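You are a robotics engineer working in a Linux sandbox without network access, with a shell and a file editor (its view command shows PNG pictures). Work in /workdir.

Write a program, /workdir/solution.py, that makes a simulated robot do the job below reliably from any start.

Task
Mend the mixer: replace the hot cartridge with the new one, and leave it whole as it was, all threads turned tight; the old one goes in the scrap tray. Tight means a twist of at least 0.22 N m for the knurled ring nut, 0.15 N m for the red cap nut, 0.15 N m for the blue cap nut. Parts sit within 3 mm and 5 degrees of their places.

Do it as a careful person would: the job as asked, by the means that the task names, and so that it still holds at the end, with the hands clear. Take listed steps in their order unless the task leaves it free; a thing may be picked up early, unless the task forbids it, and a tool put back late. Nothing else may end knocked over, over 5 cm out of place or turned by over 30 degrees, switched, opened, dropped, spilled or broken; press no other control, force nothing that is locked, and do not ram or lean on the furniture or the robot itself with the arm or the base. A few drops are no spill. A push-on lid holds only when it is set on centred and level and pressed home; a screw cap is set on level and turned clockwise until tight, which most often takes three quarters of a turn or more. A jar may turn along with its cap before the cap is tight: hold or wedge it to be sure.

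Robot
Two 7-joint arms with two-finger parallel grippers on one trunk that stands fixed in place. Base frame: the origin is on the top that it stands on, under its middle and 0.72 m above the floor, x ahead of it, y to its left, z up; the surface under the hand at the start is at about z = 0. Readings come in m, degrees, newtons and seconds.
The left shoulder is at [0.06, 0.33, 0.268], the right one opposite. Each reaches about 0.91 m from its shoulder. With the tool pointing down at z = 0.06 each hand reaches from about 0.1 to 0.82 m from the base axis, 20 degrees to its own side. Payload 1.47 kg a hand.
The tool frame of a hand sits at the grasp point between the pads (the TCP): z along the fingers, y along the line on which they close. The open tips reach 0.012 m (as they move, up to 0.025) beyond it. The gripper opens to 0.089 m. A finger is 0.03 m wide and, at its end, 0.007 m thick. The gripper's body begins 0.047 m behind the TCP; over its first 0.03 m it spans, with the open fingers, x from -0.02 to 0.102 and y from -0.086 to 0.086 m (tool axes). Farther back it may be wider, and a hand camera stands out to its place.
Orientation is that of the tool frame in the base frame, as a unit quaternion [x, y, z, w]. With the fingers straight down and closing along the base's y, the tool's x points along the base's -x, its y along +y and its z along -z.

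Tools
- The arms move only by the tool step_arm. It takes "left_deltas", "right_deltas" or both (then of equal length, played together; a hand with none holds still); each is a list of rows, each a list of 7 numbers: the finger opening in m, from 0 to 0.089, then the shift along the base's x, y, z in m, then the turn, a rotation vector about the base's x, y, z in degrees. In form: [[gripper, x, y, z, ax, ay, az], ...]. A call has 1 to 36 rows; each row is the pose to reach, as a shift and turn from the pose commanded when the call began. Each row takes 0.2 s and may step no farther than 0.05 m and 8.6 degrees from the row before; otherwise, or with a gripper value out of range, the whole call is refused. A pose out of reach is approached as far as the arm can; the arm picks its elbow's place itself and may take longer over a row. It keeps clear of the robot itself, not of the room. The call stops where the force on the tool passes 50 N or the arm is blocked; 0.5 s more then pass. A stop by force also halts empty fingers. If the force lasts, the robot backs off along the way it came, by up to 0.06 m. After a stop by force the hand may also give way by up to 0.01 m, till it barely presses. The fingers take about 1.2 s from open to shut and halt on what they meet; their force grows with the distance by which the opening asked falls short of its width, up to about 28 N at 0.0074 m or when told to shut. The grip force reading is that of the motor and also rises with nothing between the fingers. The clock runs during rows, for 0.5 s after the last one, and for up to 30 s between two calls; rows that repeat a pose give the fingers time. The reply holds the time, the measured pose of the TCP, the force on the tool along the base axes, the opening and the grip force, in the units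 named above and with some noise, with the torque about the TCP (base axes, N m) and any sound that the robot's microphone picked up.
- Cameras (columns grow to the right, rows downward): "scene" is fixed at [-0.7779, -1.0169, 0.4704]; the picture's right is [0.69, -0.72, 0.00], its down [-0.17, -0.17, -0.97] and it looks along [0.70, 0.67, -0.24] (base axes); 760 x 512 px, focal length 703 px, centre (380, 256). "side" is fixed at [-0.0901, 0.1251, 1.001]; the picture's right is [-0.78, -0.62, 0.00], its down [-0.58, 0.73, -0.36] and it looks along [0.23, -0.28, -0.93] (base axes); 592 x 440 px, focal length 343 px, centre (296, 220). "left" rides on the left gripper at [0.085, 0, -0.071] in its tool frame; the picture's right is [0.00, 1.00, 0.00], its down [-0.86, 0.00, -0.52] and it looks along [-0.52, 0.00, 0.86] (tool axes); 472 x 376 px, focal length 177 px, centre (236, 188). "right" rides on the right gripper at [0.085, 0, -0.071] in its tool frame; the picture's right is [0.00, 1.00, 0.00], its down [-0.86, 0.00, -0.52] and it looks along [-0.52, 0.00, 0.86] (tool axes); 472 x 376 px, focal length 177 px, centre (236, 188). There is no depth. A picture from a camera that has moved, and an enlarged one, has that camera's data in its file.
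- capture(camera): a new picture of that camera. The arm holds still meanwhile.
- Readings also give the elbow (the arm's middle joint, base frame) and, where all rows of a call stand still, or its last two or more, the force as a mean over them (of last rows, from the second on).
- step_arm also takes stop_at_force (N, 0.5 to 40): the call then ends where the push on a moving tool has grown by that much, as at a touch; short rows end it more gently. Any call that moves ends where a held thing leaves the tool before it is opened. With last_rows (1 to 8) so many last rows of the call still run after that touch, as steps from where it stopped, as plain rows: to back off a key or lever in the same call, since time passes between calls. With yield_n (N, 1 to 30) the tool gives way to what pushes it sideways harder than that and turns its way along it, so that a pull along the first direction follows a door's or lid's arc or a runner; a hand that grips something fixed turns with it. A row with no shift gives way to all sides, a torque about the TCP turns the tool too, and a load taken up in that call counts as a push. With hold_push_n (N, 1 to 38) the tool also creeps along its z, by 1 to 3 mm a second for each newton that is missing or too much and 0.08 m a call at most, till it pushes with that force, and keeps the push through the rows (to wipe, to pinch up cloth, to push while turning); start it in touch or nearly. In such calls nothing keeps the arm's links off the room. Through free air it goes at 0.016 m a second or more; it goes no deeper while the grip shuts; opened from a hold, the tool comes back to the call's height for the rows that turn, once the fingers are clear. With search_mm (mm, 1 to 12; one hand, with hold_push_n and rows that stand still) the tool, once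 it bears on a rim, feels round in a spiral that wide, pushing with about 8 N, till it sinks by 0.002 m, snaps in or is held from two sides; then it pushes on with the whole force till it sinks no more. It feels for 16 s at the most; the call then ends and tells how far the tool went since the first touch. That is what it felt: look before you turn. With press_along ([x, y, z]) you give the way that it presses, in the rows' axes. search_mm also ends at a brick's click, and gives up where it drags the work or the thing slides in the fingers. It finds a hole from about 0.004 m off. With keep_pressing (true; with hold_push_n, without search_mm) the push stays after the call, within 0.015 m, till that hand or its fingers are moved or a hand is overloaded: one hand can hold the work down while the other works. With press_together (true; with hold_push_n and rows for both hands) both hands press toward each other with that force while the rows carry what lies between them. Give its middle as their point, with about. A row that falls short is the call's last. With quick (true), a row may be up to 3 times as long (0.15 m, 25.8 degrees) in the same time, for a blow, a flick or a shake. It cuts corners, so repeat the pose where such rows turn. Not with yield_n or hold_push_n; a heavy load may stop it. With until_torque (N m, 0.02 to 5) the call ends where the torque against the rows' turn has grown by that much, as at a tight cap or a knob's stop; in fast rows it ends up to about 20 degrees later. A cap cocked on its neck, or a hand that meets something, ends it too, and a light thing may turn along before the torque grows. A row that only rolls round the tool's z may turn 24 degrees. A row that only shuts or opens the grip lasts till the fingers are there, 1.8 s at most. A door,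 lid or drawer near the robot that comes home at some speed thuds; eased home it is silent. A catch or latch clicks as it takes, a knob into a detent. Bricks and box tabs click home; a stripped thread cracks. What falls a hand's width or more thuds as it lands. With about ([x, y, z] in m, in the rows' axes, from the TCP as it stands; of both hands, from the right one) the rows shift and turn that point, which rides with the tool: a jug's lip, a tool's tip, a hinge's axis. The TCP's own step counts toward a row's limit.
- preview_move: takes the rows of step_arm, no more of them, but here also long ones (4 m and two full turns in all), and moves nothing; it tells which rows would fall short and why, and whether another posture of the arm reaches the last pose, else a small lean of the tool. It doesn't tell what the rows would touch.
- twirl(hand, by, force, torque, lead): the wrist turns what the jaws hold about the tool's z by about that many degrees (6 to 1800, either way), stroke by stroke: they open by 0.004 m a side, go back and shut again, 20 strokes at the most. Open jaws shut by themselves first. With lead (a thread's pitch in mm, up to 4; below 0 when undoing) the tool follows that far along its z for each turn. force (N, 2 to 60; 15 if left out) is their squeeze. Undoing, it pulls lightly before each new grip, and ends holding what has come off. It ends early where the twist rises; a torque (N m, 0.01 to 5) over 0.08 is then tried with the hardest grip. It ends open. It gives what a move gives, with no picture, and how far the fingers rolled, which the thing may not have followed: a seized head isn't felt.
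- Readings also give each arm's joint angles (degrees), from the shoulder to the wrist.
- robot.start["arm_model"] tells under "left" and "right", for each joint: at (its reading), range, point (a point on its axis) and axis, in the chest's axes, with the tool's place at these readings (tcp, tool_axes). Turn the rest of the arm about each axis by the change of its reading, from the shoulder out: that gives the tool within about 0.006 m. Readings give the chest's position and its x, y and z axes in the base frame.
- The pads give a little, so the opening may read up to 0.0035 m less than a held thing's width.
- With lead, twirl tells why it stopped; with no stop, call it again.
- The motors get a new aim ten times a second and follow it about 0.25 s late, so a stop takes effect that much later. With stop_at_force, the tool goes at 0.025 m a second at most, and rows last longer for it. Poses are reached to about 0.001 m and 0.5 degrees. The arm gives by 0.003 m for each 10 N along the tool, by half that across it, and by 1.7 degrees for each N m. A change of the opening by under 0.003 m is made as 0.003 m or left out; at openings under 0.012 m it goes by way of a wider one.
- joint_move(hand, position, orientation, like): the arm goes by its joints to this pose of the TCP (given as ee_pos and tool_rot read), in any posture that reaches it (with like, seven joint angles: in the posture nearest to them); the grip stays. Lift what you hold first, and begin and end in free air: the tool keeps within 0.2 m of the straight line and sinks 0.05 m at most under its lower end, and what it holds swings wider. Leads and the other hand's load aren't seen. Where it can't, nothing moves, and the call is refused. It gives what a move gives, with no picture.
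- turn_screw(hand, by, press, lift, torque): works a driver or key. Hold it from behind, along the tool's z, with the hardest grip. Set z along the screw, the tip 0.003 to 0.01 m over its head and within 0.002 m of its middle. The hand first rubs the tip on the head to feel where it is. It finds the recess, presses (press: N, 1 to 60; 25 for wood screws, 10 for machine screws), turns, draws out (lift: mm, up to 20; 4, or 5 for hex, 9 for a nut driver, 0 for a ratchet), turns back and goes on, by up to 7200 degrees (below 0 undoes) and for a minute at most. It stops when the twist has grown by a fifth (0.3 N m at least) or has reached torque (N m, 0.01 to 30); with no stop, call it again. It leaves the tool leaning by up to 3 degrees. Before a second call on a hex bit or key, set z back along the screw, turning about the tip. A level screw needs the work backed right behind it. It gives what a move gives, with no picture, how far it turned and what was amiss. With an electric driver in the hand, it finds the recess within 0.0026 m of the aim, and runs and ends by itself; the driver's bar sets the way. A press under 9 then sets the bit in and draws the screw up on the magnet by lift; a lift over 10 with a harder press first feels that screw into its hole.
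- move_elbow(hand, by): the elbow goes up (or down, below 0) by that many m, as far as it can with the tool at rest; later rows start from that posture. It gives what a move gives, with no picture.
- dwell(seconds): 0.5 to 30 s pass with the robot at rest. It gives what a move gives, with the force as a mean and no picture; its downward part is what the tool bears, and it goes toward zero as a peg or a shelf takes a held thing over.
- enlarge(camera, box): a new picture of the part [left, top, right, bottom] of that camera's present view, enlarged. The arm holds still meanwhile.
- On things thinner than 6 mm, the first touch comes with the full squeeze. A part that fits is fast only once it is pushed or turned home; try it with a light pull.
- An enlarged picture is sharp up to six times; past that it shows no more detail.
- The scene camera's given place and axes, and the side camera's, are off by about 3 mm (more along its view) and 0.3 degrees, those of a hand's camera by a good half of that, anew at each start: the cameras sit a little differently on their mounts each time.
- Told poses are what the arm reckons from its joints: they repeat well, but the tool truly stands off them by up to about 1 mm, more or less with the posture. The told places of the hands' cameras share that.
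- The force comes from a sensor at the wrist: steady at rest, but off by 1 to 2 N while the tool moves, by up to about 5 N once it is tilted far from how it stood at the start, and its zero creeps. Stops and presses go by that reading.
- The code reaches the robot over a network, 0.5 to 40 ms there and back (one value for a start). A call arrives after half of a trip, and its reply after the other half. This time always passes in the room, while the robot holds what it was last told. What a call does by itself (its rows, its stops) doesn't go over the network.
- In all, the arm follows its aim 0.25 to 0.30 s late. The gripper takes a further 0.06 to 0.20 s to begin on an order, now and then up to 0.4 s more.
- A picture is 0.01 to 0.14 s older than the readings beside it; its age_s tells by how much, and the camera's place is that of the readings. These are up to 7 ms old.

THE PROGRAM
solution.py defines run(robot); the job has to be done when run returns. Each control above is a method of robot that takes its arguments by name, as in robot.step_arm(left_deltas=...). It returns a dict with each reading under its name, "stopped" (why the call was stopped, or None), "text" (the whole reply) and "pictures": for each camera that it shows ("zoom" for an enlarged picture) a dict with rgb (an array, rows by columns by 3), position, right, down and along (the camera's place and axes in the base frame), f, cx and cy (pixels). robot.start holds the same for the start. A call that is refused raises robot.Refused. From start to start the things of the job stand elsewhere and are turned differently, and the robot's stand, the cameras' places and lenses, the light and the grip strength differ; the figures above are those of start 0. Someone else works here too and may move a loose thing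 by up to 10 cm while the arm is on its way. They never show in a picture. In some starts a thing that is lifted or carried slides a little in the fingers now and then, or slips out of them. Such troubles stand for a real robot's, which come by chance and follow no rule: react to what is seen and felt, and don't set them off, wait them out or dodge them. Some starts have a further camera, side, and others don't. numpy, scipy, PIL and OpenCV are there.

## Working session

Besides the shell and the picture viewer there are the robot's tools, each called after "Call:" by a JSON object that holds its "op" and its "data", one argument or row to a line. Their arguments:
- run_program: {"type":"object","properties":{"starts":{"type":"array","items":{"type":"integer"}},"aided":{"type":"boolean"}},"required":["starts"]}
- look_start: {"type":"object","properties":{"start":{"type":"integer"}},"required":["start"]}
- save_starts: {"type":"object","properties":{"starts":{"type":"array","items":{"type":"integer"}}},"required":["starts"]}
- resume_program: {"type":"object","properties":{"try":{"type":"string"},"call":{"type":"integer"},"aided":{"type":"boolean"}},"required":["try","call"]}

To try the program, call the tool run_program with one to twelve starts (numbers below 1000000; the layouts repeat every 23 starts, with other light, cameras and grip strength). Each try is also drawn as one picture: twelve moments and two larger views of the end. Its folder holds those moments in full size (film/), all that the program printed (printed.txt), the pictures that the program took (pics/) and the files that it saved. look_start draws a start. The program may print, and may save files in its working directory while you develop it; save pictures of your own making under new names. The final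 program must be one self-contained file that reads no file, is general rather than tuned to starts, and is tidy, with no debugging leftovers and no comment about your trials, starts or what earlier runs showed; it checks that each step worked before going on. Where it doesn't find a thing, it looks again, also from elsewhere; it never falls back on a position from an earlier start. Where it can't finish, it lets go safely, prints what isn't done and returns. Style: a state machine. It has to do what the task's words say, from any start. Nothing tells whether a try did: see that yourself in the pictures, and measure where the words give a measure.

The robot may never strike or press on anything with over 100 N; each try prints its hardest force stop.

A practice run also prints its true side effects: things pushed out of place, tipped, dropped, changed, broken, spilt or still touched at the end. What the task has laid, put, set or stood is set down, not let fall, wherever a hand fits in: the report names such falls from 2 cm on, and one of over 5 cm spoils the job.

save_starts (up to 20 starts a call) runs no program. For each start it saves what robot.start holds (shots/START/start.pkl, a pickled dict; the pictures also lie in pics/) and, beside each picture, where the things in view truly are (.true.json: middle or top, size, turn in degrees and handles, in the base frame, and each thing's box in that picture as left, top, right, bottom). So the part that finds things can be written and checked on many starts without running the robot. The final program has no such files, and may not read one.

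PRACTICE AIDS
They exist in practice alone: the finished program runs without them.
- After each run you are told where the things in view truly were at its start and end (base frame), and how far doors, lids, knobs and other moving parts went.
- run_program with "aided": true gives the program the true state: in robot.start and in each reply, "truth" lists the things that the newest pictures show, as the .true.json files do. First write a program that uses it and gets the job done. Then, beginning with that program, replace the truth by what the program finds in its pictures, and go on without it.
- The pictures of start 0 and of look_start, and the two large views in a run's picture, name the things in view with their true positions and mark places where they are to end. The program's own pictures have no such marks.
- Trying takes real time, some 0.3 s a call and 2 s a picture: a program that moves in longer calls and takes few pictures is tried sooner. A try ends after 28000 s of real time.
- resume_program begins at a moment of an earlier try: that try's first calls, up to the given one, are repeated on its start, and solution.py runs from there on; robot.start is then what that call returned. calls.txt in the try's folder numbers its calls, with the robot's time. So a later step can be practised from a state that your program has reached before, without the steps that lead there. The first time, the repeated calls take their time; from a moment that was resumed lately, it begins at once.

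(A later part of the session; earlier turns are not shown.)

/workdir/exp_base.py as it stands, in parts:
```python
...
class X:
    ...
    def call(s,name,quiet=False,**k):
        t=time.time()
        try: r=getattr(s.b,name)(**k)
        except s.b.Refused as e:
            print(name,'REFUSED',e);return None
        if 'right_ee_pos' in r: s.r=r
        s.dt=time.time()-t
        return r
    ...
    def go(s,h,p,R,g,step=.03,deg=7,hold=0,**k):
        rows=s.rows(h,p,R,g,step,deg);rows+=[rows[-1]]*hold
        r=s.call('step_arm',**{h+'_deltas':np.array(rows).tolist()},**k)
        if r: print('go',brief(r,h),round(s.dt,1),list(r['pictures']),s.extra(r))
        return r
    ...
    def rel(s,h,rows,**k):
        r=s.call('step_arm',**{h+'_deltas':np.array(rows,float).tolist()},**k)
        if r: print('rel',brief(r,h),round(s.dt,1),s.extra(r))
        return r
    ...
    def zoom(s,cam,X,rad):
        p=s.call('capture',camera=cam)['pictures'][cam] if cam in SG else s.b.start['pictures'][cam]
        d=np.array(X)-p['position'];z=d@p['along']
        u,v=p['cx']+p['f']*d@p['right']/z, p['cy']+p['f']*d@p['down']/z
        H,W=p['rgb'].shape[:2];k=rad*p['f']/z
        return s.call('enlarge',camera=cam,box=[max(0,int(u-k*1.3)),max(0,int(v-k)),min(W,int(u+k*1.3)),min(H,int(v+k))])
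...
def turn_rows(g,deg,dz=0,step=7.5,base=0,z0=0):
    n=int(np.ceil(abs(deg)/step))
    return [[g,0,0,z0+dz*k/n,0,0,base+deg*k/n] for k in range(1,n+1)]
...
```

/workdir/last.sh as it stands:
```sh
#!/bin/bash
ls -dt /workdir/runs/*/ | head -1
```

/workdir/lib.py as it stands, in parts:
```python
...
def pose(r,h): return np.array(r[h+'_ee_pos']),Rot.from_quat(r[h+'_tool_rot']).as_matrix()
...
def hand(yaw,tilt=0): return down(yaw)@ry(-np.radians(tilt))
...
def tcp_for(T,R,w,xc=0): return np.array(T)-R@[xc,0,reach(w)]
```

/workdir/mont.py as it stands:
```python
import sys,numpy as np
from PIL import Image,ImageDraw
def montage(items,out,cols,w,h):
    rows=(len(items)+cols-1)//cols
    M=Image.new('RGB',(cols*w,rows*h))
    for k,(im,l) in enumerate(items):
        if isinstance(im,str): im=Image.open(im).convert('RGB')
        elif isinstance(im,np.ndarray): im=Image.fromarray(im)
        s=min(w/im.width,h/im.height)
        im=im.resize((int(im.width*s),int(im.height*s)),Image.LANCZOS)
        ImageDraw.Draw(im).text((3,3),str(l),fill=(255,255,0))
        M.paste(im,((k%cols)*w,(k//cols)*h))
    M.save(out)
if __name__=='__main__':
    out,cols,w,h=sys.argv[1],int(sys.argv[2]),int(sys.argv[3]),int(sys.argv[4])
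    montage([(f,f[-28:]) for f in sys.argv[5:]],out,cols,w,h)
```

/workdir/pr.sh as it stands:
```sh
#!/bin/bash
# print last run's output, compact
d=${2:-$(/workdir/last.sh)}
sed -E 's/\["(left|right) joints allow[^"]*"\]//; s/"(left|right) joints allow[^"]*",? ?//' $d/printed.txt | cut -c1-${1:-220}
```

Call:
{"op": "run_program", "data": {
  "starts": [7],
  "aided": true
}}

```text
start 7: the program ran to its end; ended at 121 s after 88 calls; force stops 0; side effects: none; picture: runs/010_start7/film.png
truly, at the start (base frame, m): new cartridge middle [0.315, 0.448, 0.039], turned -102.0 degrees; chrome shroud middle [0.065, 0.225, 0.062], turned -90.0 degrees; tap lever middle [0.043, 0.225, 0.089], turned -90.0 degrees; chrome shroud middle [0.065, 0.075, 0.062], turned -90.0 degrees; tap lever middle [0.043, 0.075, 0.089], turned -90.0 degrees; red cap nut middle [0.065, 0.225, 0.106], turned -90.0 degrees; blue cap nut middle [0.065, 0.075, 0.106], turned -90.0 degrees; scrap top [0.235, -0.15, 0.004], turned -90.0 degrees; leaflet middle [0.409, 0.19, 0.133], turned -94.0 degrees; scrap tray middle [0.235, -0.15, 0.015], turned -90.0 degrees
truly, at the end (base frame, m): new cartridge middle [0.315, 0.448, 0.039], turned -102.0 degrees; chrome shroud middle [0.065, 0.225, 0.062], turned -90.0 degrees; tap lever middle [0.043, 0.225, 0.089], turned -90.0 degrees; chrome shroud middle [0.065, 0.075, 0.062], turned -90.0 degrees; tap lever middle [0.043, 0.075, 0.089], turned -90.0 degrees; red cap nut middle [0.065, 0.225, 0.108], turned -110.0 degrees; blue cap nut middle [0.065, 0.075, 0.106], turned -90.0 degrees; scrap top [0.235, -0.15, 0.004], turned -90.0 degrees; leaflet middle [0.409, 0.19, 0.133], turned -94.0 degrees; scrap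 tray middle [0.235, -0.15, 0.015], turned -90.0 degrees
5999999999995
rel t=105.5 p=[0.0702, 0.2192, 0.1255] F=[-0.6, 0.5, -0.1] M=[-0.05, -0.08, -0.02] o=0.0315 g=0.0 q=[-50.0, -21.3, 132.5, 119.3, 48.7, 40.8, 99.8] st=None 2.4 ["right joints allow a turn about the tool's z of: [80.0, -30.0]"]
rel t=107.4 p=[0.0618, 0.218, 0.126] F=[-0.3, 0.5, -0.3] M=[-0.05, -0.04, -0.02] o=0.0315 g=0.0 q=[-24.9, -28.8, 114.8, 125.0, 45.5, 28.2, 159.5] st=None 1.3 ["right joints allow a turn about the tool's z of: [0.0, -80.0]"]
[([0.043, 0.225, 0.089], -90.0), ([0.043, 0.075, 0.089], -90.0), ([0.065, 0.225, 0.108], 155.0)]
rel t=108.7 p=[0.064, 0.2179, 0.1258] F=[1.2, -1.6, 1.2] M=[-0.06, -0.12, -0.06] o=0.0232 g=26.6 q=[-25.3, -28.7, 114.9, 124.9, 45.5, 28.6, 159.3] st=None 1.4 ["right joints allow a turn about the tool's z of: [0.0, -150.0]"]
rel t=110.6 p=[0.0693, 0.22, 0.126] F=[2.2, 0.1, 1.2] M=[-0.11, -0.13, -0.08] o=0.0227 g=27.3 q=[-49.2, -21.6, 131.8, 119.1, 49.0, 41.0, 99.8] st=None 3.1 ["right joints allow a turn about the tool's z of: [80.0, -30.0]"]
  tq -0.06856999999999999
rel t=111.8 p=[0.0685, 0.2195, 0.125] F=[-0.9, 0.5, -0.1] M=[-0.06, -0.12, -0.03] o=0.0315 g=0.1 q=[-48.9, -21.7, 131.7, 119.4, 49.2, 40.6, 100.2] st=None 1.1 ["right joints allow a turn about the tool's z of: [80.0, -30.0]"]
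rel t=113.7 p=[0.0631, 0.2189, 0.1258] F=[-0.5, 0.3, -0.3] M=[-0.01, -0.07, -0.04] o=0.0315 g=0.1 q=[-26.3, -28.0, 116.0, 124.8, 44.3, 28.2, 160.2] st=None 1.2 ["right joints allow a turn about the tool's z of: [0.0, -80.0]"]
rel t=115.1 p=[0.0642, 0.2189, 0.1259] F=[2.0, 0.6, 0.2] M=[-0.09, -0.15, -0.04] o=0.0232 g=26.9 q=[-26.3, -28.1, 115.9, 124.8, 44.2, 28.2, 160.1] st=None 1.8 ["right joints allow a turn about the tool's z of: [0.0, -150.0]"]
rel t=117.1 p=[0.0694, 0.2202, 0.1258] F=[3.5, -2.3, 0.1] M=[0.02, -0.34, -0.09] o=0.0232 g=27.0 q=[-50.1, -21.3, 133.0, 119.1, 48.0, 40.5, 101.0] st=None 3.1 ["right joints allow a turn about the tool's z of: [80.0, -30.0]"]
  tq -0.08332
rel t=118.4 p=[0.0691, 0.2203, 0.1258] F=[-0.6, 0.4, -0.1] M=[-0.05, -0.08, -0.03] o=0.032 g=0.0 q=[-50.0, -21.3, 132.9, 119.1, 47.9, 40.5, 100.8] st=None 1.5 ["right joints allow a turn about the tool's z of: [80.0, -30.0]"]
rel t=120.5 p=[0.0629, 0.2187, 0.1255] F=[-0.7, 0.6, 0.3] M=[-0.1, -0.08, -0.05] o=0.032 g=0.3 q=[-26.0, -28.4, 115.7, 124.8, 45.1, 28.3, 159.6] st=None 1.3 ["right joints allow a turn about the tool's z of: [0.0, -80.0]"]
[([0.043, 0.225, 0.089], -90.0), ([0.043, 0.075, 0.089], -90.0), ([0.065, 0.225, 0.108], -110.0)]
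```

```bash
cd /workdir; ./pr.sh 200 | sed -n '7,32p'; ./pr.sh | grep -E 'tq|^\[' | cut -c1-12,60- | tr '\n' ' '; python3 mont.py v/a.png 3 600 480 $(ls runs/010_start7/pics/*zoom.png | sed -n '1p;2p;9p')
```

```text
goq t=13.9 p=[0.2199, -0.0499, 0.3496] F=[0.2, -0.1, -0.3] M=[0.01, 0.04, -0.01] o=0.0887 g=0.0 q=[56.8, -30.1, 2.7, 124.8, 1.2, 85.2, 104.1] st=None 3.3
go t=16.1 p=[0.1201, 0.1297, 0.2405] F=[-0.7, 0.3, 0.2] M=[-0.05, -0.08, -0.05] o=0.0335 g=0.0 q=[56.4, -15.0, 22.8, 135.5, 19.8, 41.0, 146.6] st=None 1.6 [] 
go t=18.6 p=[0.0641, 0.2175, 0.1584] F=[-0.1, 0.1, 0.9] M=[-0.01, 0.0, -0.01] o=0.0335 g=0.1 q=[-24.3, -21.1, 113.2, 124.8, 30.0, 29.7, 169.6] st=None 1.6 [] 
go t=20.0 p=[0.0627, 0.2161, 0.1252] F=[-0.4, 0.5, 0.5] M=[-0.09, -0.03, -0.02] o=0.0335 g=0.0 q=[-26.4, -27.0, 116.6, 125.6, 42.4, 27.1, 161.4] st=None 0.9 [] 
rel t=21.2 p=[0.0638, 0.2157, 0.1251] F=[0.9, 0.3, 0.5] M=[-0.07, 0.0, -0.09] o=0.0235 g=26.6 q=[-26.4, -26.9, 116.5, 125.7, 42.3, 27.1, 161.5] st=None 1.7 
rel t=22.0 p=[0.064, 0.2156, 0.1251] F=[2.1, 1.7, 0.9] M=[-0.11, 0.08, -0.22] o=0.0235 g=26.8 q=[-27.1, -26.3, 117.1, 125.8, 42.5, 26.8, 159.4] st=None 1.6 
  tq -0.20196000000000003
rel t=22.8 p=[0.0642, 0.2157, 0.1251] F=[2.2, 2.5, 0.6] M=[-0.13, 0.1, -0.17] o=0.0235 g=27.3 q=[-28.1, -25.5, 118.0, 125.9, 42.6, 26.7, 156.8] st=None 1.5 
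  tq -0.15154000000000004
rel t=23.5 p=[0.0645, 0.2156, 0.1251] F=[2.2, 1.7, 0.1] M=[0.0, -0.06, -0.17] o=0.0235 g=26.6 q=[-29.1, -24.7, 118.9, 126.0, 42.8, 26.6, 154.0] st=None 1.6 
  tq -0.15017000000000003
rel t=24.3 p=[0.0651, 0.2156, 0.1251] F=[2.2, -1.4, 1.6] M=[-0.07, 0.05, -0.17] o=0.0235 g=26.3 q=[-30.2, -24.1, 119.7, 125.9, 43.0, 26.8, 151.5] st=None 1.5 
  tq -0.14946000000000004
rel t=26.1 p=[0.0713, 0.2181, 0.125] F=[2.7, -1.9, 0.6] M=[0.0, -0.16, -0.09] o=0.0235 g=27.4 q=[-51.6, -20.5, 134.4, 119.6, 47.1, 40.1, 101.0] st=None 3.2 
  tq -0.08333999999999994
rel t=27.9 p=[0.0703, 0.2174, 0.125] F=[-0.9, 0.2, -0.3] M=[-0.01, -0.1, -0.04] o=0.0325 g=0.0 q=[-51.5, -20.5, 134.4, 119.7, 47.2, 40.1, 100.8] st=None 2.0 
rel t=29.8 p=[0.0623, 0.2175, 0.1259] F=[0.0, 0.1, 0.3] M=[-0.03, 0.01, -0.02] o=0.0325 g=0.0 q=[-26.5, -26.9, 116.6, 125.5, 42.9, 27.0, 160.7] st=None 1.3 
rel t=31.2 p=[0.0639, 0.2171, 0.1258] F=[2.1, 0.3, 0.6] M=[-0.05, -0.05, -0.1] o=0.0227 g=27.1 q=[-26.5, -26.9, 116.5, 125.5, 42.9, 27.1, 160.7] st=None 1.6 
rel t=33.1 p=[0.0705, 0.2188, 0.126] F=[3.3, -0.5, 1.6] M=[-0.08, -0.15, -0.08] o=0.0227 g=26.6 q=[-51.1, -20.6, 133.9, 119.5, 47.7, 40.1, 100.8] st=None 3.3 
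  tq -0.06228999999999996
rel t=35.1 p=[0.0705, 0.2188, 0.1259] F=[-0.5, 0.1, 0.1] M=[-0.02, -0.06, -0.04] o=0.032 g=0.1 q=[-51.1, -20.8, 133.8, 119.4, 47.7, 40.4, 100.8] st=None 2.4 
rel t=37.1 p=[0.0628, 0.2167, 0.1259] F=[-0.6, 0.0, 0.0] M=[0.01, -0.09, -0.04] o=0.032 g=0.0 q=[-26.0, -27.4, 116.0, 125.4, 44.0, 27.6, 160.1] st=None 1.6 
[([0.043, 0.225, 0.089], -90.0), ([0.043, 0.075, 0.089], -90.0), ([0.065, 0.225, 0.106], 12.0)]
rel t=38.5 p=[0.0638, 0.2167, 0.1257] F=[1.7, -0.5, 0.8] M=[-0.03, -0.13, -0.07] o=0.0227 g=26.7 q=[-26.0, -27.4, 115.9, 125.5, 43.9, 27.6, 160.1] st=None 1.7 
rel t=40.5 p=[0.0708, 0.2185, 0.126] F=[3.0, -2.9, 2.4] M=[-0.05, -0.17, -0.1] o=0.0227 g=26.8 q=[-50.3, -20.9, 133.0, 119.6, 48.1, 40.3, 100.3] st=None 3.4 
  tq -0.09731999999999999
  tq -0.2019   tq -0.1515   tq -0.1501   tq -0.1494   tq -0.0833   tq -0.0622 [([0.043, 0.0.0), ([0.065, 0.225, 0.106], 12.0)]   tq -0.0973   tq -0.0708 [([0.043, 0.0.0), ([0.065, 0.225, 0.107], 111.0)]   tq -0.0492   tq -0.0821 [([0.043, 0.0.0), ([0.065, 0.225, 0.107], -151.0)]   tq -0.0895   tq -0.0974 [([0.043, 0.0.0), ([0.065, 0.225, 0.107], -51.0)]   tq -0.0883   tq -0.0661 [([0.043, 0.0.0), ([0.065, 0.225, 0.108], 51.0)]   tq -0.0947   tq -0.0643 [([0.043, 0.0.0), ([0.065, 0.225, 0.108], 155.0)]   tq -0.0685   tq -0.0833 [([0.043, 0.0.0), ([0.065, 0.225, 0.108], -110.0)] 
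```

View /workdir/v/a.png

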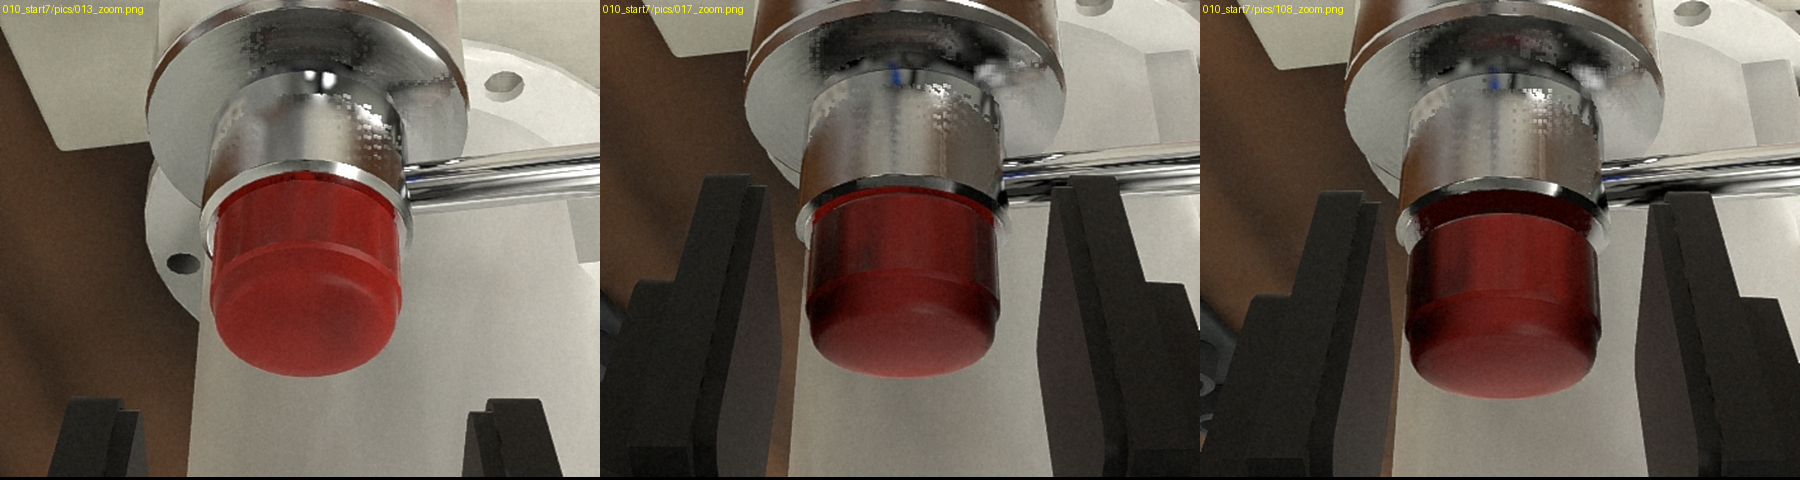

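```bash
cd /workdir; tail -4 runs/010_start7/calls.txt; cat >> exp_base.py <<'E'
def truth(x,names=None):
    r=x.call('capture',camera='right')
    for t in r['truth']:
        if t['name'] not in('scrap','leaflet','scrap tray','blue cap nut') and not(abs(t['centre'][1]-.075)<.002 and t['centre'][0]<.07): print('   T',t['name'],t['centre'],t['size'],t['yaw'],t['tilt'])
def undo(x,V,zt,w,y0,y1,tilt,n,pitch=.001):
    h='right'
    for k in range(n):
        R=hand(y0,tilt);x.go(h,tcp_for(V+[0,0,zt],R,w),R,w+.008)
        A=V+[0,0,zt];ab=(A-pose(x.r,h)[0]).tolist()
        rows=[[0]*7]+turn_rows(0,y1-y0,dz=.0022,step=8.5);rows+=rows[-1:]*2
        x.rel(h,rows,about=ab)
        if x.r['right_ft_force'][2]>-2.0: print('free at',k);return
        x.rel(h,[[w+.008,0,0,0,0,0,0],[w+.008,0,0,-.002,0,0,0]]+turn_rows(w+.008,y0-y1,z0=-.002,step=8.5),about=(A-pose(x.r,h)[0]).tolist())
        zt+=pitch*(y1-y0)/360
E
cat > e1.py <<'E'
def run(robot):
    x=X(robot);h='right'
    V=np.array([.065,.225,0])
    undo(x,V,.104,.024,-95,-35,20,20)
    truth(x)
    x.rel(h,[[0,0,0,.002*k,0,0,0] for k in range(1,3)])
    x.rel(h,[[0,0,0,.004*k,0,0,0] for k in range(1,7)])
    x.zoom('right',V+[0,0,.11],.03)
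    truth(x)
E
cat lib.py exp_base.py e1.py > solution.py
```

```text
85 118.4 s step_arm
86 120.5 s step_arm
87 120.6 s capture
88 120.6 s enlarge
```

Call:
{"op": "resume_program", "data": {
  "try": "010_start7",
  "call": 86,
  "aided": true
}}

```text
start 7: the program ran to its end; ended at 173 s after 26 calls; force stops 0; side effects: mx cap hot is still touched; picture: runs/011_start7/film.png
truly, at the start (base frame, m): new cartridge middle [0.315, 0.448, 0.039], turned -102.0 degrees; chrome shroud middle [0.065, 0.225, 0.062], turned -90.0 degrees; tap lever middle [0.043, 0.225, 0.089], turned -90.0 degrees; chrome shroud middle [0.065, 0.075, 0.062], turned -90.0 degrees; tap lever middle [0.043, 0.075, 0.089], turned -90.0 degrees; red cap nut middle [0.065, 0.225, 0.106], turned -90.0 degrees; blue cap nut middle [0.065, 0.075, 0.106], turned -90.0 degrees; scrap top [0.235, -0.15, 0.004], turned -90.0 degrees; leaflet middle [0.409, 0.19, 0.133], turned -94.0 degrees; scrap tray middle [0.235, -0.15, 0.015], turned -90.0 degrees
truly, at the end (base frame, m): new cartridge middle [0.315, 0.448, 0.039], turned -102.0 degrees; chrome shroud middle [0.065, 0.225, 0.062], turned -90.0 degrees; tap lever middle [0.043, 0.225, 0.089], turned -90.0 degrees; chrome shroud middle [0.065, 0.075, 0.062], turned -90.0 degrees; tap lever middle [0.043, 0.075, 0.089], turned -90.0 degrees; red cap nut middle [0.065, 0.224, 0.14], turned -47.0 degrees; blue cap nut middle [0.065, 0.075, 0.106], turned -90.0 degrees; hot cartridge middle [0.065, 0.225, 0.069], turned -90.0 degrees; scrap top [0.235, -0.15, 0.004], turned -90.0 degrees; leaflet middle [0.409, 0.19, 0.133], turned -94.0 degrees; scrap tray middle [0.235, -0.15, 0.015], turned -90.0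 degrees
joints allow a turn about the tool's z of: [90.0, -20.0]"]
rel t=159.0 p=[0.0637, 0.2148, 0.1281] F=[-0.9, 0.8, 0.0] M=[-0.1, -0.11, -0.05] o=0.032 g=0.0 q=[-26.4, -26.1, 115.9, 125.7, 44.4, 28.2, 154.0] st=None 2.8 ["right joints allow a turn about the tool's z of: [20.0, -150.0]"]
go t=159.8 p=[0.0643, 0.2166, 0.1278] F=[-0.7, 0.7, 0.0] M=[-0.08, -0.09, -0.05] o=0.032 g=0.1 q=[-27.0, -26.4, 116.3, 125.2, 44.6, 28.4, 153.7] st=None 0.7 [] ["right joints allow a turn about the tool's z of: [20.0, -150.0]"]
rel t=163.1 p=[0.0722, 0.2202, 0.1282] F=[0.2, 2.4, -3.9] M=[-0.02, -0.2, -0.08] o=0.0227 g=26.7 q=[-55.2, -23.1, 134.8, 114.5, 47.3, 49.1, 85.8] st=None 4.0 ["right joints allow a turn about the tool's z of: [90.0, -10.0]"]
rel t=166.3 p=[0.0651, 0.2164, 0.1292] F=[-0.9, 0.5, 0.1] M=[-0.07, -0.13, -0.05] o=0.032 g=0.1 q=[-26.8, -26.3, 115.9, 125.2, 44.6, 28.8, 153.8] st=None 2.5 ["right joints allow a turn about the tool's z of: [20.0, -150.0]"]
go t=167.1 p=[0.0636, 0.2157, 0.1279] F=[-1.2, 0.5, 0.1] M=[-0.06, -0.16, -0.07] o=0.032 g=0.1 q=[-26.9, -26.3, 116.2, 125.3, 44.7, 28.7, 153.6] st=None 0.5 [] ["right joints allow a turn about the tool's z of: [20.0, -150.0]"]
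rel t=170.2 p=[0.072, 0.2195, 0.1303] F=[-0.9, 1.5, -0.5] M=[0.02, -0.16, -0.06] o=0.0232 g=27.1 q=[-53.8, -23.1, 133.4, 114.7, 47.2, 49.2, 86.2] st=None 3.9 ["right joints allow a turn about the tool's z of: [90.0, -20.0]"]
free at 6
   T new cartridge [0.315, 0.448, 0.039] [0.02, 0.02, 0.078] -102.0 0
   T chrome shroud [0.065, 0.225, 0.062] [0.046, 0.046, 0.036] -90.0 0
   T tap lever [0.043, 0.225, 0.089] [0.028, 0.072, 0.018] -90.0 0
   T red cap nut [0.065, 0.224, 0.112] [0.024, 0.024, 0.016] -47.0 0
rel t=171.2 p=[0.0719, 0.2196, 0.1335] F=[-1.2, 0.4, -0.3] M=[-0.04, -0.15, -0.03] o=0.0232 g=27.0 q=[-54.8, -22.2, 134.7, 114.7, 45.8, 49.0, 87.2] st=None 1.5 ["right joints allow a turn about the tool's z of: [90.0, -10.0]"]
rel t=173.0 p=[0.0726, 0.2197, 0.1582] F=[-1.4, 0.2, -0.5] M=[0.0, -0.18, -0.04] o=0.0232 g=26.8 q=[-53.0, -19.8, 132.3, 113.6, 42.7, 51.3, 89.9] st=None 2.0 ["right joints allow a turn about the tool's z of: [90.0, -20.0]"]
   T new cartridge [0.315, 0.448, 0.039] [0.02, 0.02, 0.078] -102.0 0
   T chrome shroud [0.065, 0.225, 0.062] [0.046, 0.046, 0.036] -90.0 0
   T tap lever [0.043, 0.225, 0.089] [0.028, 0.072, 0.018] -90.0 0
   T red cap nut [0.065, 0.224, 0.14] [0.024, 0.024, 0.016] -47.0 0
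   T hot cartridge [0.065, 0.225, 0.069] [0.02, 0.02, 0.078] -90.0 0
```

```bash
cd /workdir; ./pr.sh 120 | grep 'g=2' ; tail -5 runs/011_start7/calls.txt; python3 mont.py v/a.png 2 600 480 $(ls runs/011_start7/pics/*.png | tail -2)
```

```text
rel t=124.7 p=[0.0723, 0.2202, 0.1276] F=[2.7, 4.0, -3.1] M=[-0.01, -0.12, -0.09] o=0.0232 g=27.0 q=[-55.5, -22.8, 135.4
rel t=132.4 p=[0.0719, 0.2205, 0.1276] F=[-0.5, 5.7, -2.0] M=[0.06, -0.14, -0.12] o=0.024 g=26.7 q=[-55.5, -23.0, 135.4,
rel t=139.5 p=[0.0727, 0.2199, 0.1277] F=[2.7, 3.4, -3.6] M=[-0.13, -0.23, -0.09] o=0.0232 g=26.9 q=[-54.6, -23.3, 134.3
rel t=147.0 p=[0.0724, 0.2204, 0.1273] F=[1.8, 3.3, -3.8] M=[0.01, -0.15, -0.1] o=0.0232 g=26.9 q=[-55.2, -23.4, 134.8, 
rel t=155.0 p=[0.073, 0.2197, 0.128] F=[2.2, 2.3, -2.8] M=[0.14, -0.38, -0.11] o=0.024 g=26.7 q=[-54.7, -22.9, 134.4, 11
rel t=163.1 p=[0.0722, 0.2202, 0.1282] F=[0.2, 2.4, -3.9] M=[-0.02, -0.2, -0.08] o=0.0227 g=26.7 q=[-55.2, -23.1, 134.8,
rel t=170.2 p=[0.072, 0.2195, 0.1303] F=[-0.9, 1.5, -0.5] M=[0.02, -0.16, -0.06] o=0.0232 g=27.1 q=[-53.8, -23.1, 133.4,
rel t=171.2 p=[0.0719, 0.2196, 0.1335] F=[-1.2, 0.4, -0.3] M=[-0.04, -0.15, -0.03] o=0.0232 g=27.0 q=[-54.8, -22.2, 134.
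rel t=173.0 p=[0.0726, 0.2197, 0.1582] F=[-1.4, 0.2, -0.5] M=[0.0, -0.18, -0.04] o=0.0232 g=26.8 q=[-53.0, -19.8, 132.3,
108 171.2 s step_arm
109 173.0 s step_arm
110 173.0 s capture
111 173.1 s enlarge
112 173.1 s capture
```

View /workdir/v/a.png

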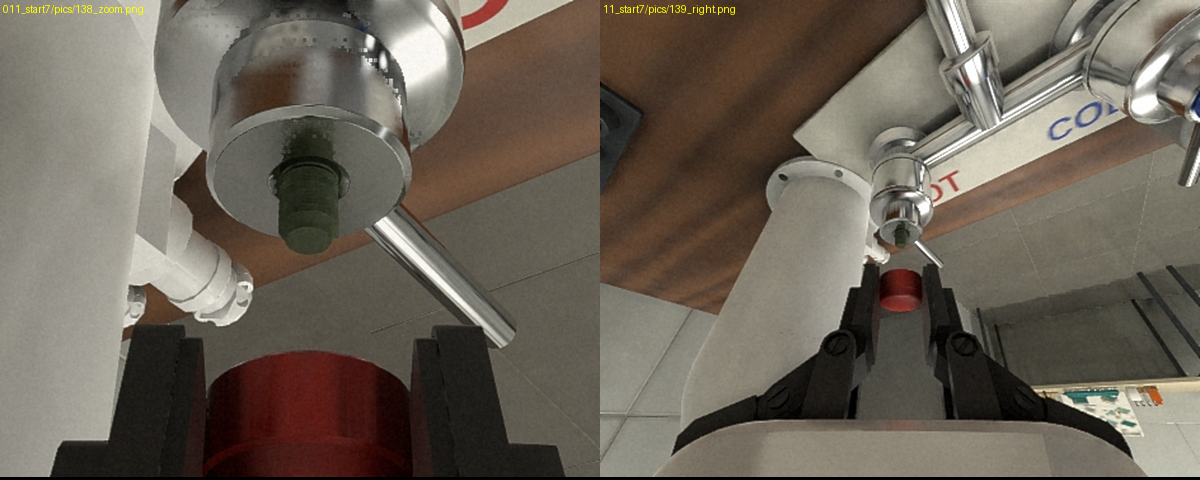

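```bash
cd /workdir; cat >> exp_base.py <<'E'
def path(x,h,pts,g,step=.035,deg=8):
    p0,R0=pose(x.r,h);p,R=p0,R0;rows=[]
    for P,Q in pts:
        P=np.array(P);w=Rot.from_matrix(Q@R.T).as_rotvec()
        n=int(max(1,np.ceil(np.linalg.norm(P-p)/step),np.ceil(np.degrees(np.linalg.norm(w))/deg)))
        for k in range(1,n+1):
            Rk=Rot.from_rotvec(w*k/n).as_matrix()@R
            rows.append([g,*(p+(P-p)*k/n-p0),*np.degrees(Rot.from_matrix(Rk@R0.T).as_rotvec())])
        p,R=P,Q
    return x.rel(h,rows)
def to_park(x,S,g,zt=.03):
    path(x,'right',[([.12,.13,.19],hand(-50,20)),([.24,-.08,.19],hand(-30,20)),([S[0],S[1],.15],hand(0,20)),([S[0],S[1],zt+.03],hand(0,20))],g)
def to_valve(x,g,yaw):
    p,R=pose(x.r,'right');p[2]=.15
    path(x,'right',[(p,R),([.24,-.08,.19],hand(-30,20)),([.12,.13,.19],hand(-50,20)),([.08,.205,.17],hand(yaw,20))],g)
def setdown(x,w):
    x.rel('right',[[0,0,0,-.005*k,0,0,0] for k in range(1,13)],stop_at_force=3)
    x.rel('right',[[w+.012,0,0,0,0,0,0]]);
    x.rel('right',[[w+.012,0,0,.02*k,0,0,0] for k in range(1,4)])
    p,R=pose(x.r,'right');x.zoom('right',[p[0]-.008,p[1],.01],.05)
E
cat > e1.py <<'E'
def run(robot):
    x=X(robot);h='right'
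    V=np.array([.065,.225,0])
    to_park(x,[.36,-.28],0);setdown(x,.024)
    to_valve(x,.036,-38)
    R=hand(-38,20)
    x.go(h,tcp_for(V+[0,0,.12],R,.028,-.006),R,.036)
    x.go(h,tcp_for(V+[0,0,.088],R,.028,-.006),R,.036,step=.01,stop_at_force=4)
    x.rel(h,[[0]*7]);x.zoom('right',V+[0,0,.09],.04)
    x.rel(h,[[0,0,0,.001*k,0,0,0] for k in range(1,4)])
    x.rel(h,[[0,0,0,.004*k,0,0,0] for k in range(1,10)],stop_at_force=15)
    x.zoom('right',V+[0,0,.1],.04);truth(x)
    to_park(x,[.48,-.28],0);setdown(x,.028)
    to_valve(x,.056,-80)
    R=hand(-80,20)
    x.go(h,tcp_for(V+[0,0,.11],R,.046),R,.056)
    x.go(h,tcp_for(V+[0,0,.06],R,.046),R,.056,step=.01,stop_at_force=4)
    x.rel(h,[[0]*7]);x.zoom('right',V+[0,0,.07],.04)
    x.rel(h,[[0,0,0,.001*k,0,0,0] for k in range(1,4)])
    x.rel(h,[[0,0,0,.004*k,0,0,0] for k in range(1,19)],stop_at_force=15)
    x.zoom('right',V+[0,0,.09],.06);truth(x)
    to_park(x,[.36,-.42],0,.04);setdown(x,.046)
    to_valve(x,.05,-80)
    x.zoom('right',V+[0,0,.07],.04);truth(x)
    x.call('enlarge',camera='scene',box=[280,270,420,370])
E
cat lib.py exp_base.py e1.py > solution.py
```

```text
(no output)
```

Call:
{"op": "resume_program", "data": {
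  "try": "011_start7",
  "call": 109,
  "aided": true
}}

```text
start 7: the program ran to its end; ended at 235 s after 45 calls; force stops 0; side effects: none; picture: runs/012_start7/film.png
truly, at the start (base frame, m): new cartridge middle [0.315, 0.448, 0.039], turned -102.0 degrees; chrome shroud middle [0.065, 0.225, 0.062], turned -90.0 degrees; tap lever middle [0.043, 0.225, 0.089], turned -90.0 degrees; chrome shroud middle [0.065, 0.075, 0.062], turned -90.0 degrees; tap lever middle [0.043, 0.075, 0.089], turned -90.0 degrees; red cap nut middle [0.065, 0.225, 0.106], turned -90.0 degrees; blue cap nut middle [0.065, 0.075, 0.106], turned -90.0 degrees; scrap top [0.235, -0.15, 0.004], turned -90.0 degrees; leaflet middle [0.409, 0.19, 0.133], turned -94.0 degrees; scrap tray middle [0.235, -0.15, 0.015], turned -90.0 degrees
truly, at the end (base frame, m): new cartridge middle [0.315, 0.448, 0.039], turned -102.0 degrees; chrome shroud middle [0.066, 0.225, 0.062], turned -90.0 degrees; tap lever middle [0.341, -0.437, 0.009], turned -33.0 degrees; chrome shroud middle [0.065, 0.075, 0.062], turned -90.0 degrees; tap lever middle [0.043, 0.075, 0.089], turned -90.0 degrees; blue cap nut middle [0.065, 0.075, 0.106], turned -90.0 degrees; hot cartridge middle [0.065, 0.225, 0.069], turned -90.0 degrees; scrap top [0.235, -0.15, 0.004], turned -90.0 degrees; leaflet middle [0.409, 0.19, 0.133], turned -94.0 degrees; scrap tray middle [0.235, -0.15, 0.015], turned -90.0 degrees
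9.5, 135.1, 125.8, 41.8, 24.7, 137.4] st=None 2.1 ["right joints allow a turn about the tool's z of: [40.0, -140.0]"]
rel t=219.1 p=[0.0666, 0.2166, 0.1852] F=[-1.0, 0.8, -0.5] M=[-0.1, -0.14, -0.06] o=0.0275 g=26.5 q=[-34.3, -10.7, 121.5, 124.0, 24.7, 32.4, 150.6] st=None 6.0 ["right joints allow a turn about the tool's z of: [40.0, -60.0]"]
   T new cartridge [0.315, 0.448, 0.039] [0.02, 0.02, 0.078] -102.0 0
   T chrome shroud [0.066, 0.225, 0.062] [0.046, 0.046, 0.036] -90.0 0
   T tap lever [0.045, 0.233, 0.159] [0.028, 0.072, 0.018] -113.0 3
   T red cap nut [0.352, -0.28, 0.008] [0.024, 0.024, 0.016] -15.0 0
   T hot cartridge [0.065, 0.225, 0.069] [0.02, 0.02, 0.078] -90.0 0
rel t=224.8 p=[0.3601, -0.4202, 0.07] F=[-0.7, 0.0, -1.1] M=[0.01, -0.09, -0.02] o=0.0275 g=27.2 q=[-99.1, 69.3, 93.8, 136.9, -61.3, 93.4, 35.4] st=None 6.8 ["right joints allow a turn about the tool's z of: [240.0, -220.0]"]
rel t=227.2 p=[0.3603, -0.4198, 0.0343] F=[-1.1, -0.5, -0.1] M=[0.03, -0.09, -0.03] o=0.0275 g=26.8 q=[-97.5, 70.5, 87.9, 137.5, -65.9, 90.1, 36.1] st=stopped in row 9 (right hand): the force on the tool changed by as much as was asked; the commanded pose now lies on the row's line, as far along as the tool got 3.2 ["right joints allow a turn about the tool's z of: [170.0, -220.0]", "stopped in row 9 (right hand): the force on the tool changed by as much as was asked; the commanded pose now lies on the row's line, as far along as the tool got"]
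rel t=228.5 p=[0.3603, -0.4198, 0.0343] F=[-0.9, -0.3, -0.3] M=[0.06, -0.11, -0.03] o=0.0575 g=0.1 q=[-97.5, 70.5, 87.9, 137.5, -65.9, 90.1, 36.1] st=None 1.2 ["right joints allow a turn about the tool's z of: [170.0, -220.0]"]
rel t=229.7 p=[0.3602, -0.4194, 0.0942] F=[-0.8, -0.2, -1.1] M=[0.05, -0.06, -0.03] o=0.0575 g=0.0 q=[-100.1, 67.1, 97.4, 136.2, -57.4, 94.6, 34.5] st=None 0.8 ["right joints allow a turn about the tool's z of: [180.0, -220.0]"]
rel t=235.1 p=[0.0802, 0.2054, 0.1702] F=[-0.6, 0.8, 0.7] M=[-0.09, -0.12, -0.06] o=0.0495 g=0.1 q=[-35.6, -10.1, 121.8, 127.0, 25.9, 30.1, 147.8] st=None 3.6 ["right joints allow a turn about the tool's z of: [50.0, -150.0]"]
   T new cartridge [0.315, 0.448, 0.039] [0.02, 0.02, 0.078] -102.0 0
   T chrome shroud [0.066, 0.225, 0.062] [0.046, 0.046, 0.036] -90.0 0
   T tap lever [0.341, -0.437, 0.009] [0.028, 0.072, 0.018] -33.0 0
   T red cap nut [0.352, -0.28, 0.008] [0.024, 0.024, 0.016] -15.0 0
   T hot cartridge [0.065, 0.225, 0.069] [0.02, 0.02, 0.078] -90.0 0
```

```bash
cd /workdir; ./pr.sh 250 | head -32 | sed -E 's/q=\[[^]]*\]//'; python3 mont.py v/a.png 4 470 376 $(ls runs/012_start7/pics/*zoom.png)
```

```text
rel t=177.8 p=[0.3597, -0.2807, 0.059] F=[-0.8, 0.0, -0.7] M=[0.0, -0.07, -0.01] o=0.0232 g=26.9  st=None 5.7 
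rel t=179.9 p=[0.36, -0.2797, 0.0288] F=[-1.0, 0.0, 0.5] M=[0.0, -0.14, 0.0] o=0.0232 g=26.7  st=stopped in row 8 (right hand): the force on the tool changed by as much as was asked; the commanded pose n
rel t=181.1 p=[0.36, -0.2797, 0.0287] F=[-1.0, 0.0, -0.1] M=[0.02, -0.13, -0.01] o=0.0365 g=0.0  st=None 1.0 
rel t=182.2 p=[0.359, -0.2795, 0.0886] F=[-0.9, 0.2, -0.2] M=[-0.01, -0.12, -0.02] o=0.0365 g=0.2  st=None 0.7 
rel t=186.8 p=[0.0803, 0.205, 0.1701] F=[-0.9, 0.5, 0.0] M=[-0.04, -0.13, -0.04] o=0.0365 g=0.1  st=None 2.8 
go t=187.8 p=[0.0767, 0.2161, 0.1413] F=[-1.0, 0.7, -0.5] M=[-0.06, -0.12, -0.03] o=0.0365 g=0.0  st=None 0.7 [] 
go t=189.7 p=[0.0759, 0.2159, 0.1091] F=[-1.0, 0.4, -0.2] M=[-0.03, -0.12, -0.03] o=0.0365 g=0.1  st=None 1.2 [] 
rel t=191.0 p=[0.0761, 0.216, 0.1093] F=[-1.0, 0.5, 0.0] M=[0.0, -0.16, -0.04] o=0.0275 g=27.0  st=None 2.0 
rel t=192.2 p=[0.0761, 0.2161, 0.1114] F=[-1.0, 0.4, -1.3] M=[0.03, -0.16, -0.06] o=0.0275 g=27.1  st=None 1.9 
rel t=193.6 p=[0.0761, 0.2166, 0.1312] F=[-1.0, 0.3, -0.3] M=[-0.02, -0.13, -0.05] o=0.0 g=11.6  st=stopped in row 5 (right hand): the held thing left the tool; the commanded pose is now the measured on
   T new cartridge [0.315, 0.448, 0.039] [0.02, 0.02, 0.078] -102.0 0
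   T chrome shroud [0.065, 0.225, 0.062] [0.046, 0.046, 0.036] -90.0 0
   T tap lever [0.043, 0.226, 0.089] [0.028, 0.072, 0.018] -94.0 0
   T red cap nut [0.352, -0.28, 0.008] [0.024, 0.024, 0.016] -15.0 0
rel t=199.0 p=[0.4799, -0.2801, 0.0594] F=[-0.9, 0.2, -0.7] M=[-0.02, -0.09, -0.01] o=0.0 g=20.0  st=None 4.3 
rel t=201.2 p=[0.4796, -0.2795, 0.028] F=[-1.1, -0.3, 0.4] M=[0.06, -0.06, -0.04] o=0.0 g=20.0  st=stopped in row 8 (right hand): the force on the tool changed by as much as was asked; the commanded pose
rel t=202.6 p=[0.4799, -0.2801, 0.0277] F=[-0.8, -0.6, 0.2] M=[0.04, -0.07, -0.03] o=0.04 g=0.0  st=None 1.3 
rel t=203.9 p=[0.4806, -0.2801, 0.0883] F=[-0.4, 0.1, -0.6] M=[-0.01, -0.01, -0.01] o=0.04 g=0.2  st=None 1.0 
rel t=209.3 p=[0.0788, 0.2054, 0.1688] F=[-0.4, 0.6, -0.1] M=[-0.07, -0.06, -0.04] o=0.056 g=0.0  st=None 3.6 
go t=210.2 p=[0.0675, 0.2173, 0.1328] F=[-1.0, 0.6, -0.1] M=[-0.06, -0.13, -0.06] o=0.056 g=0.2  st=None 0.7 [] 
go t=212.2 p=[0.0665, 0.2174, 0.1102] F=[-0.6, 0.6, 0.7] M=[-0.05, -0.06, -0.04] o=0.056 g=0.5  st=stopped in row 4 (right hand): the force on the tool changed by as much as was asked; the commanded po
rel t=213.7 p=[0.0666, 0.2178, 0.1139] F=[-1.9, -1.4, 6.7] M=[-0.03, 0.03, -0.03] o=0.0275 g=26.9  st=None 3.2 
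rel t=214.9 p=[0.0664, 0.2177, 0.114] F=[-1.9, 2.8, 2.3] M=[0.02, -0.02, -0.05] o=0.0275 g=26.8  st=None 2.1 
rel t=219.1 p=[0.0666, 0.2166, 0.1852] F=[-1.0, 0.8, -0.5] M=[-0.1, -0.14, -0.06] o=0.0275 g=26.5  st=None 6.0 
   T new cartridge [0.315, 0.448, 0.039] [0.02, 0.02, 0.078] -102.0 0
   T chrome shroud [0.066, 0.225, 0.062] [0.046, 0.046, 0.036] -90.0 0
   T tap lever [0.045, 0.233, 0.159] [0.028, 0.072, 0.018] -113.0 3
   T red cap nut [0.352, -0.28, 0.008] [0.024, 0.024, 0.016] -15.0 0
   T hot cartridge [0.065, 0.225, 0.069] [0.02, 0.02, 0.078] -90.0 0
rel t=224.8 p=[0.3601, -0.4202, 0.07] F=[-0.7, 0.0, -1.1] M=[0.01, -0.09, -0.02] o=0.0275 g=27.2  st=None 6.8 
rel t=227.2 p=[0.3603, -0.4198, 0.0343] F=[-1.1, -0.5, -0.1] M=[0.03, -0.09, -0.03] o=0.0275 g=26.8  st=stopped in row 9 (right hand): the force on the tool changed by as much as was asked; the commanded
rel t=228.5 p=[0.3603, -0.4198, 0.0343] F=[-0.9, -0.3, -0.3] M=[0.06, -0.11, -0.03] o=0.0575 g=0.1  st=None 1.2 
```

View /workdir/v/a.png

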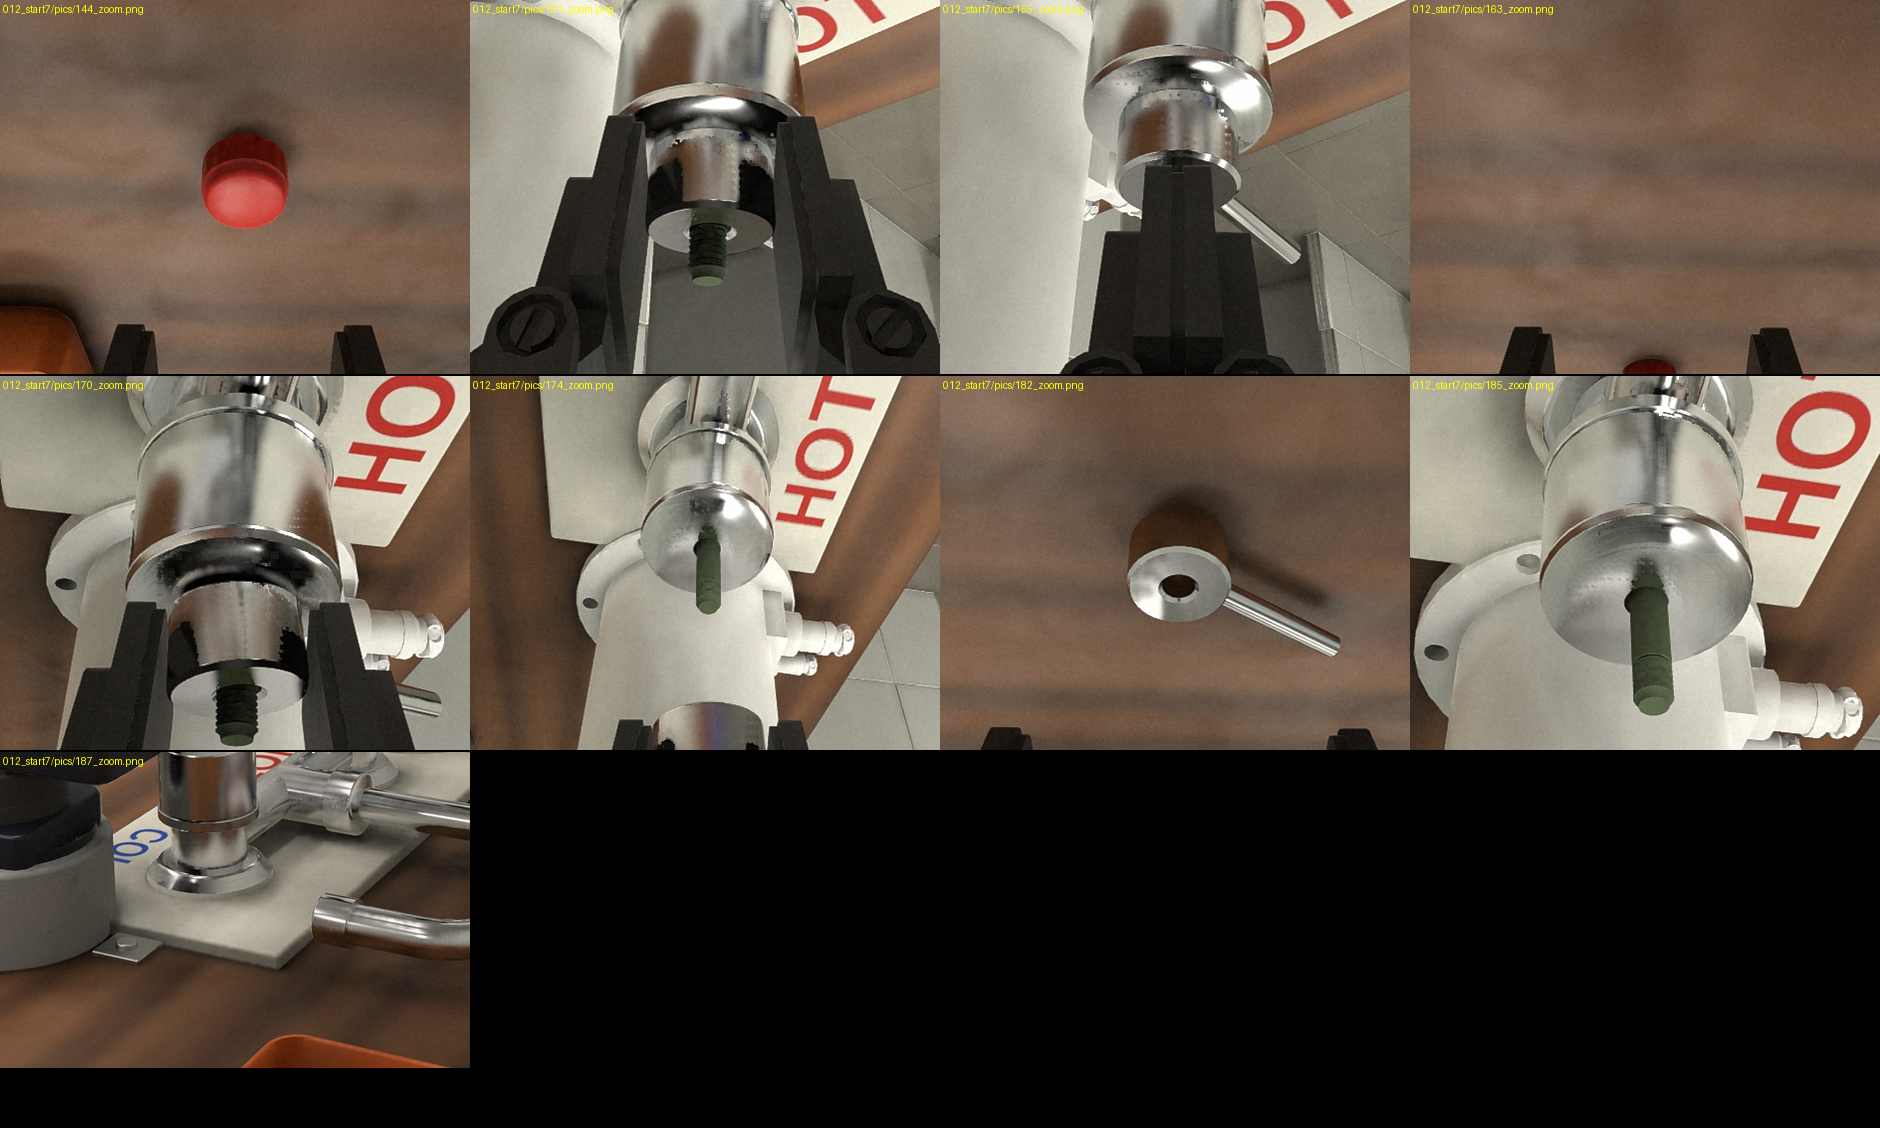

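```bash
cd /workdir; tail -6 runs/012_start7/calls.txt; cat > e1.py <<'E'
def run(robot):
    x=X(robot);h='right'
    V=np.array([.065,.225,0])
    R=hand(-80,20)
    x.go(h,tcp_for(V+[0,0,.11],R,.046),R,.058)
    x.go(h,tcp_for(V+[0,0,.06],R,.046),R,.058,step=.01,stop_at_force=4)
    x.rel(h,[[0]*7]);x.zoom('right',V+[0,0,.07],.04)
    x.rel(h,[[0,0,0,.001*k,0,0,0] for k in range(1,4)])
    x.rel(h,[[0,0,0,.004*k,0,0,0] for k in range(1,19)],stop_at_force=15)
    x.zoom('right',V+[0,0,.09],.06);truth(x)
    to_park(x,[.48,-.3],0,.04);setdown(x,.046)
    to_valve(x,.05,-80)
    x.zoom('right',V+[0,0,.07],.04);truth(x)
    x.call('enlarge',camera='scene',box=[300,210,400,290])
E
cat lib.py exp_base.py e1.py > solution.py; grep step_arm runs/012_start7/calls.txt | tail -1
```

```text
149 229.8 s enlarge
150 235.1 s step_arm
151 235.2 s capture
152 235.2 s enlarge
153 235.2 s capture
154 235.3 s enlarge
150 235.1 s step_arm
```

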